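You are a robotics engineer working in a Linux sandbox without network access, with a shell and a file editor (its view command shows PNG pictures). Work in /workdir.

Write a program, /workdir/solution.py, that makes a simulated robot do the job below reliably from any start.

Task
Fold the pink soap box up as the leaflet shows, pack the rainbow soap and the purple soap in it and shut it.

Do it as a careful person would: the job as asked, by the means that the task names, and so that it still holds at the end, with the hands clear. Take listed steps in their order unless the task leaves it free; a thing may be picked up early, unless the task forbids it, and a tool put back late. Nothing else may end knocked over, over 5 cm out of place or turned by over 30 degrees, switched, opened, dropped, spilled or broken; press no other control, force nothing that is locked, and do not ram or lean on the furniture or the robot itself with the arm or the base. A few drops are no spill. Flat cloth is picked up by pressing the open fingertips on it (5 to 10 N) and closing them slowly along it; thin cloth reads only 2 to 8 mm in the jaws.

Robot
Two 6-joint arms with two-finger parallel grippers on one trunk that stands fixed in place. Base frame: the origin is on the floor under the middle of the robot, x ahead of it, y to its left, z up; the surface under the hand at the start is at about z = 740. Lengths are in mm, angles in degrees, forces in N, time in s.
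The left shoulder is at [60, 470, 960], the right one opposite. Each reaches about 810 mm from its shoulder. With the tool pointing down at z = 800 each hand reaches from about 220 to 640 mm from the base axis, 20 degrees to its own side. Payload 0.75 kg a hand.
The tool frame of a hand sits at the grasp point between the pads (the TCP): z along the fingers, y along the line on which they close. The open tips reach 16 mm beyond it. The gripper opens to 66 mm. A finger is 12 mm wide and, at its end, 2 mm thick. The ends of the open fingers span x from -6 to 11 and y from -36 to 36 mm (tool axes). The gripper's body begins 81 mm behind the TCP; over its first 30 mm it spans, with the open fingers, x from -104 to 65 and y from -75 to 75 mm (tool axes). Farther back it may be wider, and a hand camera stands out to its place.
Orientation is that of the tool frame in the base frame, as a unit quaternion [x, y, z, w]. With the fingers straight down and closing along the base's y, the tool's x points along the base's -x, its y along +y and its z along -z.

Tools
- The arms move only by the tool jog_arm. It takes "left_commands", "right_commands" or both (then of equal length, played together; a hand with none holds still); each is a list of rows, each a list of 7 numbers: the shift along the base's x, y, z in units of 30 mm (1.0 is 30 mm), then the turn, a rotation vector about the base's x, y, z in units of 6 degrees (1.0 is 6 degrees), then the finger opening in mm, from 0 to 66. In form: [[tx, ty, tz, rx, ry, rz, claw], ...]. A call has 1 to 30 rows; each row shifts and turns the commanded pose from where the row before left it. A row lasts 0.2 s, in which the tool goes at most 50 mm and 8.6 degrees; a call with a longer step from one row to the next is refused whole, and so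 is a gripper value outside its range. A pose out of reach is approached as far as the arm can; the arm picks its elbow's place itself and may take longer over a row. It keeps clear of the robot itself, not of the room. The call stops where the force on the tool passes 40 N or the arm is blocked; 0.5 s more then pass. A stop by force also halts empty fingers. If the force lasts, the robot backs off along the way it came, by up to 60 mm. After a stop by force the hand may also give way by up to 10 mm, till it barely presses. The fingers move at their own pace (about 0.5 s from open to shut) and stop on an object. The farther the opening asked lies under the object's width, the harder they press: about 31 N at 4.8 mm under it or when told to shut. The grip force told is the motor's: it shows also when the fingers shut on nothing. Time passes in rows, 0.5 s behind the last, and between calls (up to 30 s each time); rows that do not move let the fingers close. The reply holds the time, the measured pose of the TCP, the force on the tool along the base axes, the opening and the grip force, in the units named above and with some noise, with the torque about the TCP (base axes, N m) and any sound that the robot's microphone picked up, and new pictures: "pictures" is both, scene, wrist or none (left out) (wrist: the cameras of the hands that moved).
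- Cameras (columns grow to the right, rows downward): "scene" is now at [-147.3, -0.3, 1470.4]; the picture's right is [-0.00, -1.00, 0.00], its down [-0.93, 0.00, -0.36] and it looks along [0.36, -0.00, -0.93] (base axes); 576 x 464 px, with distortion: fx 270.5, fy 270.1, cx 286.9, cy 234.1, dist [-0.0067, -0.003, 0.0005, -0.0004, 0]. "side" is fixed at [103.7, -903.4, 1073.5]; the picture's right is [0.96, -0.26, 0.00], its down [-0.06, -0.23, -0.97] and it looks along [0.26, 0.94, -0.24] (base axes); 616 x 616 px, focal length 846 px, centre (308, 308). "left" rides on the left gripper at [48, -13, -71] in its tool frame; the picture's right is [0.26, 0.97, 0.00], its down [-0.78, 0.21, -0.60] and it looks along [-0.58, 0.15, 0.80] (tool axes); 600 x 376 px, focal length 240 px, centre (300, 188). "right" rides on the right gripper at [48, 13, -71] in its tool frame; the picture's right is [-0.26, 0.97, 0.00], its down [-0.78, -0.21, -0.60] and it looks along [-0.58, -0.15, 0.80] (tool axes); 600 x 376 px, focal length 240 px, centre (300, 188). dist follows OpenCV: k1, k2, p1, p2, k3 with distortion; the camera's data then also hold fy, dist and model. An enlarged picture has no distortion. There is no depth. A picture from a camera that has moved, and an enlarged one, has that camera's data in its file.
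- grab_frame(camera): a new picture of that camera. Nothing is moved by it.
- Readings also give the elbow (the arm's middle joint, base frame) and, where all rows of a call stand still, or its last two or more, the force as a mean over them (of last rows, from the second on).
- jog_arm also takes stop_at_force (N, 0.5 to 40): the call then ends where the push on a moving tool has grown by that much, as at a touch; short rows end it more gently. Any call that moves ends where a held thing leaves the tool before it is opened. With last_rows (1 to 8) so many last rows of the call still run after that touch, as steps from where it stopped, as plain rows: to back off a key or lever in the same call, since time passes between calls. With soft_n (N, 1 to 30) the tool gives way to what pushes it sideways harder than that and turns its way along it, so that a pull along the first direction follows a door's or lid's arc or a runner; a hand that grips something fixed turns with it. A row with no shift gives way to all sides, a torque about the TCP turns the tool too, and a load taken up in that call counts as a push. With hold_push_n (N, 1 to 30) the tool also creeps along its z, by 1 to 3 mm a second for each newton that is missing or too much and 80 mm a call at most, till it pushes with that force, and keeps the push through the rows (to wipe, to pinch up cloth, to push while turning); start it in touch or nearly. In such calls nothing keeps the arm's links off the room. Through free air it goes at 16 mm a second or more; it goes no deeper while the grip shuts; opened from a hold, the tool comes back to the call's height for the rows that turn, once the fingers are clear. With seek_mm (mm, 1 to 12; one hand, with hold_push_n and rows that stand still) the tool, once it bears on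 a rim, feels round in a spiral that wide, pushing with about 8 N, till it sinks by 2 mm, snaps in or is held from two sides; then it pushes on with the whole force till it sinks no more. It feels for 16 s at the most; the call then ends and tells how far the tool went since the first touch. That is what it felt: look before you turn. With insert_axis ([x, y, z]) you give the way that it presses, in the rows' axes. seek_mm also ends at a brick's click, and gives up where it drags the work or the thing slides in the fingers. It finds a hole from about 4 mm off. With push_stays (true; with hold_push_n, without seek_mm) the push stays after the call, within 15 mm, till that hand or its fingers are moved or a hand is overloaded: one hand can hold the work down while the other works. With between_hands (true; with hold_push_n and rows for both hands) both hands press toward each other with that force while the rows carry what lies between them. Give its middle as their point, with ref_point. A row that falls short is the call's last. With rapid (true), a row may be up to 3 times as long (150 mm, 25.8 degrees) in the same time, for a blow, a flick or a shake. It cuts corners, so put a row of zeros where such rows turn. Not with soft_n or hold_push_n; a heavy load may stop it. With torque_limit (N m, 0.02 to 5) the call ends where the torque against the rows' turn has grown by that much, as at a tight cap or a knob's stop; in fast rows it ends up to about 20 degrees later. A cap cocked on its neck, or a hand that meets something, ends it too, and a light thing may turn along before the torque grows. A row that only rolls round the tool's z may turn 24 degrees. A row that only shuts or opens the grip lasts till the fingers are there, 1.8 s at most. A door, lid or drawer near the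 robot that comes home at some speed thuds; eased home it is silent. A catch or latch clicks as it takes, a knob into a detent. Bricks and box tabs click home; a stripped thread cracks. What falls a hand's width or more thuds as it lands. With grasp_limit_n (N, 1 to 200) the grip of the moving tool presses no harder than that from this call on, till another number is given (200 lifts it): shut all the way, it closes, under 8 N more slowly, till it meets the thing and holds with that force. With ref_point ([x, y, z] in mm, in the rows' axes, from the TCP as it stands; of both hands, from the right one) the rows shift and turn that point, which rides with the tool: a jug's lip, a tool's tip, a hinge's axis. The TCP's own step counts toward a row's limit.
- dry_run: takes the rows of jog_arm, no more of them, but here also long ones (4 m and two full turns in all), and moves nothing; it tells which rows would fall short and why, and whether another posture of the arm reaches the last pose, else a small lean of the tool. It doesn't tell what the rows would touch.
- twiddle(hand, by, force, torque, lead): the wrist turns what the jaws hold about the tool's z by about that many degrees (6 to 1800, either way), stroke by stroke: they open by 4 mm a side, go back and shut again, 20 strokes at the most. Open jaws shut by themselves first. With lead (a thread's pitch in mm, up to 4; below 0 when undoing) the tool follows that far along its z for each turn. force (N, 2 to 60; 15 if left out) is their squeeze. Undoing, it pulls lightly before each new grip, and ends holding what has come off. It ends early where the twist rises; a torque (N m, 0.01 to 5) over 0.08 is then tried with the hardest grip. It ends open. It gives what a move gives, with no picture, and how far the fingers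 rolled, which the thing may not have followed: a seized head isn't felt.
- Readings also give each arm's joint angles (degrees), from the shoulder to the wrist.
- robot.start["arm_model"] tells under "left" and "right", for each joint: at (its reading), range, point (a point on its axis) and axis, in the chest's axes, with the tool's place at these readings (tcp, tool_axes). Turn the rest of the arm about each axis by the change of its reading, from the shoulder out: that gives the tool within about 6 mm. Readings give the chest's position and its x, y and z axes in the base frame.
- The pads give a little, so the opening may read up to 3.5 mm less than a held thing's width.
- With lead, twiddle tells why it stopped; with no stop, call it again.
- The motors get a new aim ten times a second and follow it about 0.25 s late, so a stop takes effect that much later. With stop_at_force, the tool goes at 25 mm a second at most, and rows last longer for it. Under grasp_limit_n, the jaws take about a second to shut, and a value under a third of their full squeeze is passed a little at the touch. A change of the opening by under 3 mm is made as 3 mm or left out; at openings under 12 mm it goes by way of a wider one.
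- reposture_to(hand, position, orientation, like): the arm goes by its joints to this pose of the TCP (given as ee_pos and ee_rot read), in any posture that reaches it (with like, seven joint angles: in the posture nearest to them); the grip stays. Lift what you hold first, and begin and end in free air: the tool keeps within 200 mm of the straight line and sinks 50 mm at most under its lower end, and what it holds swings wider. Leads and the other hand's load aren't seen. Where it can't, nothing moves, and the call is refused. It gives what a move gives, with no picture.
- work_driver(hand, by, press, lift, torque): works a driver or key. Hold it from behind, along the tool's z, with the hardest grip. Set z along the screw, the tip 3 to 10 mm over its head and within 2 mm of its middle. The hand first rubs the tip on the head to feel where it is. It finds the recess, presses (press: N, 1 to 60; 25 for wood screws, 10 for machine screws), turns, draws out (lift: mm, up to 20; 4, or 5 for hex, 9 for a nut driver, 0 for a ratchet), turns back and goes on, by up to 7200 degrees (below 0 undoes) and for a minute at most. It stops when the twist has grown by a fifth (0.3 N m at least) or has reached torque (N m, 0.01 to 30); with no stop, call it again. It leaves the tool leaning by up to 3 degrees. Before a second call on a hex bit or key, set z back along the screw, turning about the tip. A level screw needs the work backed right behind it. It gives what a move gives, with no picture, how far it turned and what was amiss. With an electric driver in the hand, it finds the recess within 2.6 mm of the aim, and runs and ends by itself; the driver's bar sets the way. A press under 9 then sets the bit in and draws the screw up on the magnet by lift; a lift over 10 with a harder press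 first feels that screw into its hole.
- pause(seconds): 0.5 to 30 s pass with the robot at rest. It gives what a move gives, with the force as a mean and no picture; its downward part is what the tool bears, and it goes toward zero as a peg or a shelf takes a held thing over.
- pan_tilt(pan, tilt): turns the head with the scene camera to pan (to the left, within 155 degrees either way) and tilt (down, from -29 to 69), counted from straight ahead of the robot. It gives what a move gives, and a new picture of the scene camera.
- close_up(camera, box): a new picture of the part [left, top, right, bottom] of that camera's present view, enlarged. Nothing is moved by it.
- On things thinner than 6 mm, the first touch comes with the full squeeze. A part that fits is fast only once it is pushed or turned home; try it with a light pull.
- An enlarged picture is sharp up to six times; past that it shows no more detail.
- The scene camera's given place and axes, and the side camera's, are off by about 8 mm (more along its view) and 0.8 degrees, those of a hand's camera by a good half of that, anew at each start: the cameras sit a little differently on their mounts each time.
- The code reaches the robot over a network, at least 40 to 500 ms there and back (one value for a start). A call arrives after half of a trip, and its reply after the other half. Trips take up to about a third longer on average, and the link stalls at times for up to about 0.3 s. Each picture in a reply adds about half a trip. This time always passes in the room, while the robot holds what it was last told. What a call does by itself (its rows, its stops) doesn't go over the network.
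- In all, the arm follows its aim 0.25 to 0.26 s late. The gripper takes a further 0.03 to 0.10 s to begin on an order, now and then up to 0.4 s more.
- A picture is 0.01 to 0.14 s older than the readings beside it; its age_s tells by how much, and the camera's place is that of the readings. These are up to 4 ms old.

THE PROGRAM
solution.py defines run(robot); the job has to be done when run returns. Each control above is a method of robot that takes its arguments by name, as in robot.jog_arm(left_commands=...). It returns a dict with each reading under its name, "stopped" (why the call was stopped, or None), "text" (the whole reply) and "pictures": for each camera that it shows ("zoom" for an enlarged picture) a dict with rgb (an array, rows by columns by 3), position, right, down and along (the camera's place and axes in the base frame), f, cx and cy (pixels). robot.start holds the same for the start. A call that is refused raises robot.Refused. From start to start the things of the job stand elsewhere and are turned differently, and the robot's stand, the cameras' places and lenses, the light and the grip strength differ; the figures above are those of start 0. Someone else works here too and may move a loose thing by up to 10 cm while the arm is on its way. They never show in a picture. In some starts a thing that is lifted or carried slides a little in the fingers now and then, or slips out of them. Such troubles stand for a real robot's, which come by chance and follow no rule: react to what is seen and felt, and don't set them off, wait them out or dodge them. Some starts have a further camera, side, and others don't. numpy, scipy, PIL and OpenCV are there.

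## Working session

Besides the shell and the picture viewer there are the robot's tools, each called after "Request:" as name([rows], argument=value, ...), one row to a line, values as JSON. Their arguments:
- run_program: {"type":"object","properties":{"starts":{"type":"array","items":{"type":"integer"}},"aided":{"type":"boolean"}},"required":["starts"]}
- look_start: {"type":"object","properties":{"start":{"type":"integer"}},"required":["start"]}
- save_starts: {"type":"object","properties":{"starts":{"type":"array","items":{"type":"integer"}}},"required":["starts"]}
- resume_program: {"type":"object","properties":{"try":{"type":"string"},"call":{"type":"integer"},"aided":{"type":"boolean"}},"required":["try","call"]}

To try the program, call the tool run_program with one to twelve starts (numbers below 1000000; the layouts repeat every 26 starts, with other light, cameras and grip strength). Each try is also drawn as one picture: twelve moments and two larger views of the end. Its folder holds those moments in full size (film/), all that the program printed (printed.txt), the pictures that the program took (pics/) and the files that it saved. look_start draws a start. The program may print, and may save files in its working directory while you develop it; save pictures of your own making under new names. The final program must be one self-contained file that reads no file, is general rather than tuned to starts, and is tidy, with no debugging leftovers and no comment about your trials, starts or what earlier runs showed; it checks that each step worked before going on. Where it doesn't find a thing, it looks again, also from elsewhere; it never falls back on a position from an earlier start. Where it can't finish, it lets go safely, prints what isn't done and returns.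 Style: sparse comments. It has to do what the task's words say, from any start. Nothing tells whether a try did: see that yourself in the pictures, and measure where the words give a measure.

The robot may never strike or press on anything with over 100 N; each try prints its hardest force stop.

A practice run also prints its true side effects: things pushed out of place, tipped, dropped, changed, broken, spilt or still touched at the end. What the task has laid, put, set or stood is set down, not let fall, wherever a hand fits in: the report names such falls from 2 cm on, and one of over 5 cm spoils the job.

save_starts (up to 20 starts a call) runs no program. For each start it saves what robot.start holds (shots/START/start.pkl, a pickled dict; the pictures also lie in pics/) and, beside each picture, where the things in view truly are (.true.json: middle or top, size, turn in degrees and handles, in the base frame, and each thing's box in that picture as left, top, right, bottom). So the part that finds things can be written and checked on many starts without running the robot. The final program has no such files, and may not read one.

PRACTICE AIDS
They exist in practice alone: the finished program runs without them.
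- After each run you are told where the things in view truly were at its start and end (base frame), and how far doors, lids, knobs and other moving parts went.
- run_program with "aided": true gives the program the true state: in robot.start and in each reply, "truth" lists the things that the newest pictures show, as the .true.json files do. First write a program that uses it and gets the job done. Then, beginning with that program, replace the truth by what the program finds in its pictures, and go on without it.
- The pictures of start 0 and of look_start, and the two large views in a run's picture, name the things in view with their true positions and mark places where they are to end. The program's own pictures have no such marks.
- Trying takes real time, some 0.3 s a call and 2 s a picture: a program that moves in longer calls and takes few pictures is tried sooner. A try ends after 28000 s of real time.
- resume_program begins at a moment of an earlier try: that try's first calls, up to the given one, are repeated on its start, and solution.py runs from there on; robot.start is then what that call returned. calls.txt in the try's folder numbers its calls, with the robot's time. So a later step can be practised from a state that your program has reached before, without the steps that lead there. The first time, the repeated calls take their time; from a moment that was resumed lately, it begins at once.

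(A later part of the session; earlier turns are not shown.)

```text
truly, parts that move: pink soap box right side turns from 90 (shut) to 0 (open) degrees: 0 at the start, 0 to 138.8 on the way, 89.8 at the end; pink soap box right back ear turns from 90 (shut) to 0 (open) degrees: 0 at the start, -9.6 to 144.1 on the way, 89.6 at the end; pink soap box back wall turns from 90 (shut) to 0 (open) degrees: -0 at the start, -0.2 to 90.8 on the way, 86.3 at the end; pink soap box right front ear turns from 90 (shut) to 0 (open) degrees: 0 at the start, -9.7 to 143 on the way, 89.4 at the end; pink soap box right lid wing turns from 90 (shut) to 0 (open) degrees: 0 at the start, 0 to 168.9 on the way, 96.3 at the end; pink soap box front wall turns from 90 (shut) to 0 (open) degrees: -0 at the start, -0.1 to 90.8 on the way, 89.3 at the end; pink soap box lid turns from 90 (shut) to 0 (open) degrees: -0 at the start, -0.2 to 96.9 on the way, 96.9 at the end; pink soap box wall top turns from 90 (shut) to 0 (open) degrees: -0 at the start, -0 to 102.9 on the way, 82.8 at the end

start 322: the program ran to its end; ended at 1122 s after 562 calls; force stops 0; side effects: none; picture: runs/101_start322/film.png
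truly, at the start (base frame, mm): pink soap box middle [328.0, 167.0, 741.0], turned -147.0 degrees; rainbow soap middle [294.0, -324.0, 758.0], turned -20.0 degrees; pink soap box inside top [329.0, 166.0, 743.0], turned -147.0 degrees; purple soap middle [334.0, -236.0, 758.0], turned -27.0 degrees; pink soap box back wall middle [366.0, 109.0, 741.0], turned to -0.0 degrees (shut 90.0, open 0.0); pink soap box right back ear middle [277.0, 53.0, 741.0], turned to 0.0 degrees (shut 90.0, open 0.0); pink soap box right side middle [240.0, 111.0, 741.0], turned to 0.0 degrees (shut 90.0, open 0.0); pink soap box lid middle [400.0, 55.0, 741.0], turned to -0.0 degrees (shut 90.0, open 0.0); pink soap box front wall middle [290.0, 226.0, 741.0], turned to -0.0 degrees (shut 90.0, open 0.0); pink soap box left back ear middle [453.0, 166.0, 741.0], turned to 0.0 degrees (shut 90.0, open 0.0); pink soap box left side middle [416.0, 224.0, 741.0], turned to 0.0 degrees (shut 90.0, open 0.0); pink soap box wall top middle [278.0, 244.0, 741.0], turned to -0.0 degrees (shut 90.0, open 0.0); pink soap box right lid wing middle [322.0, 1.0, 741.0], turned to 0.0 degrees (shut 90.0, open 0.0); pink soap box right front ear middle [202.0, 170.0, 741.0], turned to 0.0 degrees (shut 90.0, open 0.0); pink soap box inner wall middle [267.0, 262.0, 741.0], turned to -0.0 degrees (shut 90.0, open 0.0); pink soap box left lid wing middle [481.0, 104.0, 741.0], turned to 0.0 degrees (shut 90.0, open 0.0)
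truly, at the end (base frame, mm): pink soap box middle [384.0, 44.0, 741.0], turned -3.0 degrees; rainbow soap middle [346.0, 50.0, 755.0], turned -90.0 degrees; pink soap box inside top [384.0, 45.0, 743.0], turned -3.0 degrees; purple soap middle [416.0, 44.0, 755.0], turned -92.0 degrees; soap board middle [314.0, -280.0, 743.0], turned -24.0 degrees; pink soap box back wall middle [386.0, 96.0, 760.0], turned to 86.2 degrees (shut 90.0, open 0.0); pink soap box left back ear middle [320.0, 95.0, 759.0], turned to 89.2 degrees (shut 90.0, open 0.0); pink soap box right back ear middle [452.0, 89.0, 759.0], turned to 89.2 degrees (shut 90.0, open 0.0)
truly, parts that move: pink soap box back wall turns from 90 (shut) to 0 (open) degrees: -0 at the start, -0.2 to 90.7 on the way, 86.2 at the end; pink soap box right back ear turns from 90 (shut) to 0 (open) degrees: 0 at the start, -11.6 to 144.9 on the way, 89.2 at the end; pink soap box right side turns from 90 (shut) to 0 (open) degrees: 0 at the start, 0 to 139.7 on the way, 90 at the end; pink soap box lid turns from 90 (shut) to 0 (open) degrees: -0 at the start, -0.2 to 97.6 on the way, 97 at the end; pink soap box front wall turns from 90 (shut) to 0 (open) degrees: -0 at the start, -0 to 91.4 on the way, 89.2 at the end; pink soap box left back ear turns from 90 (shut) to 0 (open) degrees: 0 at the start, -10.5 to 143.7 on the way, 89.2 at the end; pink soap box left side turns from 90 (shut) to 0 (open) degrees: 0 at the start, 0 to 139.2 on the way, 90 at the end; pink soap box wall top turns from 90 (shut) to 0 (open) degrees: -0 at the start, -0 to 109.6 on the way, 82.6 at the end

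start 329: the program ran to its end; ended at 565 s after 239 calls; force stops 0; side effects: none; picture: runs/101_start329/film.png
truly, at the start (base frame, mm): pink soap box middle [382.0, 97.0, 741.0], turned -96.0 degrees; rainbow soap middle [320.0, -131.0, 758.0], turned -130.0 degrees; pink soap box inside top [384.0, 97.0, 743.0], turned -96.0 degrees; purple soap middle [389.0, -198.0, 758.0], turned -137.0 degrees; soap board middle [354.0, -165.0, 743.0], turned -134.0 degrees; pink soap box front wall middle [313.0, 105.0, 741.0], turned to -0.0 degrees (shut 90.0, open 0.0); pink soap box wall top middle [292.0, 107.0, 741.0], turned to -0.0 degrees (shut 90.0, open 0.0); pink soap box inner wall middle [271.0, 110.0, 741.0], turned to -0.0 degrees (shut 90.0, open 0.0); pink soap box left front ear middle [324.0, 209.0, 741.0], turned to 0.0 degrees (shut 90.0, open 0.0); pink soap box left side middle [394.0, 201.0, 741.0], turned to 0.0 degrees (shut 90.0, open 0.0); pink soap box back wall middle [452.0, 89.0, 741.0], turned to -0.0 degrees (shut 90.0, open 0.0); pink soap box right front ear middle [301.0, 1.0, 741.0], turned to 0.0 degrees (shut 90.0, open 0.0); pink soap box right side middle [371.0, -7.0, 741.0], turned to 0.0 degrees (shut 90.0, open 0.0); pink soap box left back ear middle [463.0, 193.0, 741.0], turned to 0.0 degrees (shut 90.0, open 0.0); pink soap box right back ear middle [439.0, -14.0, 741.0], turned to 0.0 degrees (shut 90.0, open 0.0); pink soap box right lid wing middle [507.0, -12.0, 741.0], turned to 0.0 degrees (shut 90.0, open 0.0)
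truly, at the end (base frame, mm): pink soap box middle [360.0, 141.0, 742.0], turned 44.0 degrees; rainbow soap middle [320.0, -131.0, 758.0], turned -130.0 degrees; pink soap box inside top [358.0, 143.0, 743.0], turned 44.0 degrees; purple soap middle [389.0, -198.0, 758.0], turned -137.0 degrees; pink soap box right lid wing middle [334.0, 306.0, 742.0], turned to 0.0 degrees (shut 90.0, open 0.0); pink soap box right back ear middle [377.0, 253.0, 759.0], turned to -0.8 degrees (shut 90.0, open 0.0); pink soap box lid flap middle [226.0, 282.0, 742.0], turned to 0.1 degrees (shut 90.0, open 0.0); pink soap box lid middle [267.0, 239.0, 742.0], turned to -0.1 degrees (shut 90.0, open 0.0); pink soap box right side middle [424.0, 203.0, 760.0], turned to 82.2 degrees (shut 90.0, open 0.0); pink soap box back wall middle [311.0, 192.0, 742.0], turned to 0.1 degrees (shut 90.0, open 0.0); soap board middle [354.0, -165.0, 743.0], turned -134.0 degrees; pink soap box right front ear middle [473.0, 152.0, 759.0], turned to -0.7 degrees (shut 90.0, open 0.0); pink soap box left back ear middle [275.0, 130.0, 762.0], turned to 84.3 degrees (shut 90.0, open 0.0); pink soap box left lid wing middle [197.0, 175.0, 742.0], turned to 0.1 degrees (shut 90.0, open 0.0); pink soap box front wall middle [408.0, 91.0, 742.0], turned to 0.1 degrees (shut 90.0, open 0.0)
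truly, parts that move: pink soap box front wall turns from 90 (shut) to 0 (open) degrees: -0 at the start, -0 to 0.2 on the way, 0.1 at the end; pink soap box wall top turns from 90 (shut) to 0 (open) degrees: -0 at the start, -0 to -0 on the way, -0 at the end; pink soap box inner wall turns from 90 (shut) to 0 (open) degrees: -0 at the start, -0 to -0 on the way, -0 at the end; pink soap box left front ear turns from 90 (shut) to 0 (open) degrees: 0 at the start, -17 to 143.8 on the way, 84.7 at the end; pink soap box left side turns from 90 (shut) to 0 (open) degrees: 0 at the start, 0 to 141.9 on the way, 81.5 at the end; pink soap box back wall turns from 90 (shut) to 0 (open) degrees: -0 at the start, -0 to 0.3 on the way, 0.1 at the end; pink soap box right front ear turns from 90 (shut) to 0 (open) degrees: 0 at the start, -12.7 to 0.3 on the way, -0.7 at the end; pink soap box right side turns from 90 (shut) to 0 (open) degrees: 0 at the start, 0 to 140.2 on the way, 82.2 at the end
EXC ['measuring', 'left side']

start 330: the program ran to its end; ended at 1079 s after 566 calls; force stops 0; side effects: none; picture: runs/101_start330/film.png
truly, at the start (base frame, mm): pink soap box middle [274.0, 105.0, 741.0], turned -79.0 degrees; rainbow soap middle [396.0, -175.0, 758.0], turned 19.0 degrees; pink soap box inside top [275.0, 105.0, 743.0], turned -79.0 degrees; purple soap middle [371.0, -82.0, 758.0], turned 12.0 degrees; pink soap box back wall middle [342.0, 118.0, 741.0], turned to -0.0 degrees (shut 90.0, open 0.0); pink soap box lid middle [405.0, 131.0, 741.0], turned to -0.0 degrees (shut 90.0, open 0.0); pink soap box right back ear middle [361.0, 16.0, 741.0], turned to 0.0 degrees (shut 90.0, open 0.0); soap board middle [383.0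, -129.0, 743.0], turned 15.0 degrees; pink soap box right lid wing middle [426.0, 38.0, 741.0], turned to 0.0 degrees (shut 90.0, open 0.0); pink soap box right side middle [294.0, 2.0, 741.0], turned to 0.0 degrees (shut 90.0, open 0.0); pink soap box left back ear middle [321.0, 220.0, 741.0], turned to 0.0 degrees (shut 90.0, open 0.0); pink soap box lid flap middle [464.0, 143.0, 741.0], turned to 0.0 degrees (shut 90.0, open 0.0); pink soap box front wall middle [205.0, 91.0, 741.0], turned to -0.0 degrees (shut 90.0, open 0.0); pink soap box left lid wing middle [389.0, 224.0, 741.0], turned to 0.0 degrees (shut 90.0, open 0.0); pink soap box left side middle [253.0, 207.0, 741.0], turned to 0.0 degrees (shut 90.0, open 0.0); pink soap box wall top middle [184.0, 87.0, 741.0], turned to -0.0 degrees (shut 90.0, open 0.0)
truly, at the end (base frame, mm): pink soap box middle [347.0, 172.0, 741.0], turned 138.0 degrees; rainbow soap middle [396.0, -175.0, 758.0], turned 19.0 degrees; pink soap box inside top [346.0, 171.0, 743.0], turned 138.0 degrees; purple soap middle [371.0, -82.0, 758.0], turned 12.0 degrees; pink soap box right front ear middle [330.0, 254.0, 763.0], turned to 85.9 degrees (shut 90.0, open 0.0); pink soap box inner wall middle [388.0, 218.0, 788.0], turned to 1.2 degrees (shut 90.0, open 0.0); pink soap box wall top middle [396.0, 227.0, 771.0], turned to 76.4 degrees (shut 90.0, open 0.0); pink soap box right side middle [280.0, 232.0, 759.0], turned to 81.1 degrees (shut 90.0, open 0.0); pink soap box front wall middle [389.0, 220.0, 755.0], turned to 48.0 degrees (shut 90.0, open 0.0); pink soap box right back ear middle [262.0, 181.0, 762.0], turned to 84.5 degrees (shut 90.0, open 0.0); pink soap box left front ear middle [431.0, 165.0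, 762.0], turned to 85.5 degrees (shut 90.0, open 0.0); soap board middle [383.0, -129.0, 743.0], turned 15.0 degrees; pink soap box left side middle [414.0, 113.0, 759.0], turned to 81.6 degrees (shut 90.0, open 0.0); pink soap box back wall middle [301.0, 120.0, 741.0], turned to 0.0 degrees (shut 90.0, open 0.0); pink soap box left back ear middle [365.0, 89.0, 762.0], turned to 84.7 degrees (shut 90.0, open 0.0); pink soap box right lid wing middle [186.0, 133.0, 742.0], turned to 0.1 degrees (shut 90.0, open 0.0)
truly, parts that move: pink soap box back wall turns from 90 (shut) to 0 (open) degrees: -0 at the start, -0 to 1.5 on the way, 0 at the end; pink soap box lid turns from 90 (shut) to 0 (open) degrees: -0 at the start, -0.2 to 0.3 on the way, 0.1 at the end; pink soap box right back ear turns from 90 (shut) to 0 (open) degrees: 0 at the start, -9 to 143.7 on the way, 84.5 at the end; pink soap box right lid wing turns from 90 (shut) to 0 (open) degrees: 0 at the start, 0 to 0.1 on the way, 0.1 at the end; pink soap box right side turns from 90 (shut) to 0 (open) degrees: 0 at the start, 0 to 138.4 on the way, 81.1 at the end; pink soap box left back ear turns from 90 (shut) to 0 (open) degrees: 0 at the start, -12.9 to 144.1 on the way, 84.7 at the end; pink soap box lid flap turns from 90 (shut) to 0 (open) degrees: 0 at the start, 0 to 0.2 on the way, 0.1 at the end; pink soap box front wall turns from 90 (shut) to 0 (open) degrees: -0 at the start, -0.1 to 84.7 on the way, 48 at the end
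EXC ['measuring', 'left side', 'right side']

start 332: the program ran to its end; ended at 1104 s after 564 calls; force stops 0; side effects: none; picture: runs/101_start332/film.png
truly, at the start (base frame, mm): pink soap box middle [324.0, 251.0, 741.0], turned -143.0 degrees; rainbow soap middle [321.0, -153.0, 758.0], turned -145.0 degrees; pink soap box inside top [325.0, 250.0, 743.0], turned -143.0 degrees; purple soap middle [371.0, -235.0, 758.0], turned -152.0 degrees; pink soap box left side middle [407.0, 315.0, 741.0], turned to 0.0 degrees (shut 90.0, open 0.0); pink soap box left front ear middle [365.0, 370.0, 741.0], turned to 0.0 degrees (shut 90.0, open 0.0); pink soap box left back ear middle [449.0, 260.0, 741.0], turned to 0.0 degrees (shut 90.0, open 0.0); pink soap box front wall middle [282.0, 307.0, 741.0], turned to -0.0 degrees (shut 90.0, open 0.0); pink soap box wall top middle [269.0, 324.0, 741.0], turned to -0.0 degrees (shut 90.0, open 0.0); pink soap box inner wall middle [256.0, 341.0, 741.0], turned to -0.0 degrees (shut 90.0, open 0.0); pink soap box back wall middle [366.0, 196.0, 741.0], turned to -0.0 degrees (shut 90.0, open 0.0); pink soap box right lid wing middle [332.0, 85.0, 741.0], turned to 0.0 degrees (shut 90.0, open 0.0); pink soap box left lid wing middle [482.0, 200.0, 741.0], turned to 0.0 degrees (shut 90.0, open 0.0); soap board middle [346.0, -194.0, 743.0], turned -149.0 degrees; pink soap box lid flap middle [442.0, 97.0, 741.0], turned to 0.0 degrees (shut 90.0, open 0.0); pink soap box lid middle [405.0, 144.0, 741.0], turned to -0.0 degrees (shut 90.0, open 0.0)
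truly, at the end (base frame, mm): pink soap box middle [378.0, 25.0, 741.0], turned 2.0 degrees; rainbow soap middle [341.0, 27.0, 755.0], turned 93.0 degrees; pink soap box inside top [378.0, 27.0, 743.0], turned 2.0 degrees; purple soap middle [411.0, 26.0, 755.0], turned 92.0 degrees; soap board middle [346.0, -194.0, 743.0], turned -149.0 degrees; pink soap box back wall middle [376.0, 78.0, 760.0], turned to 86.4 degrees (shut 90.0, open 0.0)
truly, parts that move: pink soap box left side turns from 90 (shut) to 0 (open) degrees: 0 at the start, 0 to 139.9 on the way, 90 at the end; pink soap box left front ear turns from 90 (shut) to 0 (open) degrees: 0 at the start, -12.1 to 145.2 on the way, 89.4 at the end; pink soap box left back ear turns from 90 (shut) to 0 (open) degrees: 0 at the start, -12.1 to 145.1 on the way, 90 at the end; pink soap box front wall turns from 90 (shut) to 0 (open) degrees: -0 at the start, -0.1 to 90.7 on the way, 89.2 at the end; pink soap box wall top turns from 90 (shut) to 0 (open) degrees: -0 at the start, -0 to 116.7 on the way, 82.5 at the end; pink soap box inner wall turns from 90 (shut) to 0 (open) degrees: -0 at the start, -0 to 108.6 on the way, 96.3 at the end; pink soap box back wall turns from 90 (shut) to 0 (open) degrees: -0 at the start, -0.1 to 90.8 on the way, 86.4 at the end; pink soap box right lid wing turns from 90 (shut) to 0 (open) degrees: 0 at the start, 0 to 169.4 on the way, 93.2 at the end

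start 334: the program ran to its end; ended at 1254 s after 648 calls; force stops 0; side effects: none; picture: runs/101_start334/film.png
truly, at the start (base frame, mm): pink soap box middle [382.0, 127.0, 741.0], turned -18.0 degrees; rainbow soap middle [411.0, -116.0, 758.0], turned 116.0 degrees; pink soap box inside top [382.0, 128.0, 743.0], turned -18.0 degrees; purple soap middle [321.0, -152.0, 758.0], turned 109.0 degrees; soap board middle [366.0, -134.0, 743.0], turned 112.0 degrees; pink soap box inner wall middle [346.0, 20.0, 741.0], turned to -0.0 degrees (shut 90.0, open 0.0); pink soap box left front ear middle [260.0, 93.0, 741.0], turned to 0.0 degrees (shut 90.0, open 0.0); pink soap box wall top middle [353.0, 40.0, 741.0], turned to -0.0 degrees (shut 90.0, open 0.0); pink soap box left side middle [282.0, 160.0, 741.0], turned to 0.0 degrees (shut 90.0, open 0.0); pink soap box front wall middle [360.0, 60.0, 741.0], turned to -0.0 degrees (shut 90.0, open 0.0); pink soap box right front ear middle [458.0, 27.0, 741.0], turned to 0.0 degrees (shut 90.0, open 0.0); pink soap box left back ear middle [304.0, 225.0, 741.0], turned to 0.0 degrees (shut 90.0, open 0.0); pink soap box back wall middle [403.0, 193.0, 741.0], turned to -0.0 degrees (shut 90.0, open 0.0); pink soap box right side middle [481.0, 94.0, 741.0], turned to 0.0 degrees (shut 90.0, open 0.0); pink soap box left lid wing middle [335.0, 286.0, 741.0], turned to 0.0 degrees (shut 90.0, open 0.0); pink soap box lid middle [424.0, 254.0, 741.0], turned to -0.0 degrees (shut 90.0, open 0.0)
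truly, at the end (base frame, mm): pink soap box middle [375.0, 65.0, 741.0], turned -11.0 degrees; rainbow soap middle [339.0, 75.0, 755.0], turned 79.0 degrees; pink soap box inside top [375.0, 67.0, 743.0], turned -11.0 degrees; purple soap middle [409.0, 62.0, 755.0], turned 79.0 degrees; soap board middle [366.0, -134.0, 743.0], turned 112.0 degrees; pink soap box left back ear middle [319.0, 125.0, 759.0], turned to 89.6 degrees (shut 90.0, open 0.0); soap box leaflet middle [698.0, 260.0, 873.0], turned -100.0 degrees; pink soap box back wall middle [384.0, 117.0, 760.0], turned to 86.3 degrees (shut 90.0, open 0.0); pink soap box right back ear middle [448.0, 100.0, 759.0], turned to 89.7 degrees (shut 90.0, open 0.0); pink soap box left lid wing middle [296.0, 86.0, 762.0], turned to 95.7 degrees (shut 90.0, open 0.0); pink soap box lid middle [376.0, 72.0, 775.0], turned to 96.8 degrees (shut 90.0, open 0.0)
truly, parts that move: pink soap box inner wall turns from 90 (shut) to 0 (open) degrees: -0 at the start, -0.4 to 104.6 on the way, 94 at the end; pink soap box left front ear turns from 90 (shut) to 0 (open) degrees: 0 at the start, -12.3 to 144.6 on the way, 89.4 at the end; pink soap box wall top turns from 90 (shut) to 0 (open) degrees: -0 at the start, -0.1 to 119.6 on the way, 86.3 at the end; pink soap box left side turns from 90 (shut) to 0 (open) degrees: 0 at the start, -0.1 to 140 on the way, 89.8 at the end; pink soap box front wall turns from 90 (shut) to 0 (open) degrees: -0 at the start, -0.1 to 92.2 on the way, 89.2 at the end; pink soap box right front ear turns from 90 (shut) to 0 (open) degrees: 0 at the start, -4.6 to 142.3 on the way, 89.4 at the end; pink soap box left back ear turns from 90 (shut) to 0 (open) degrees: 0 at the start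, -12.3 to 143.2 on the way, 89.6 at the end; pink soap box back wall turns from 90 (shut) to 0 (open) degrees: -0 at the start, -0.2 to 90.7 on the way, 86.3 at the end
```

```bash
cd /workdir && wc -l src/*.py && for s in 313 329 330; do echo == $s; grep -n "TROUBLE\|STOP\|REACH\|ODD" runs/101_start$s/log.txt | head -40; done
```

```text
   503 src/a_core.py
   118 src/b_card.py
   307 src/c_vision.py
    62 src/d_calib.py
   252 src/e_plan.py
   764 src/f_job.py
    12 src/g_run.py
  2018 total
== 313
261:#510 TROUBLE the front wall doesn't stay | 
348:#724 TROUBLE the front wall doesn't stay | 
437:#942 TROUBLE the front wall doesn't stay | 
525:#1158 TROUBLE the front wall doesn't stay | 
623:#1393 TROUBLE the front wall doesn't stay | 
710:#1607 TROUBLE the front wall doesn't stay | 
== 329
101:#177 TROUBLE the box isn't where it was expected | 
110:#190 TROUBLE the box isn't where it was expected | 
119:#201 TROUBLE the box isn't where it was expected | 
128:#212 TROUBLE the box isn't where it was expected | 
137:#223 TROUBLE the box isn't where it was expected | 
146:#234 TROUBLE the box isn't where it was expected | 
== 330
166:#316 TROUBLE the front wall jams | 
202:#380 TROUBLE the front wall jams | 
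228:#422 TROUBLE the front wall jams | 
255:#468 TROUBLE the front wall jams | 
282:#514 TROUBLE the front wall jams | 
309:#560 TROUBLE the front wall jams | 
```

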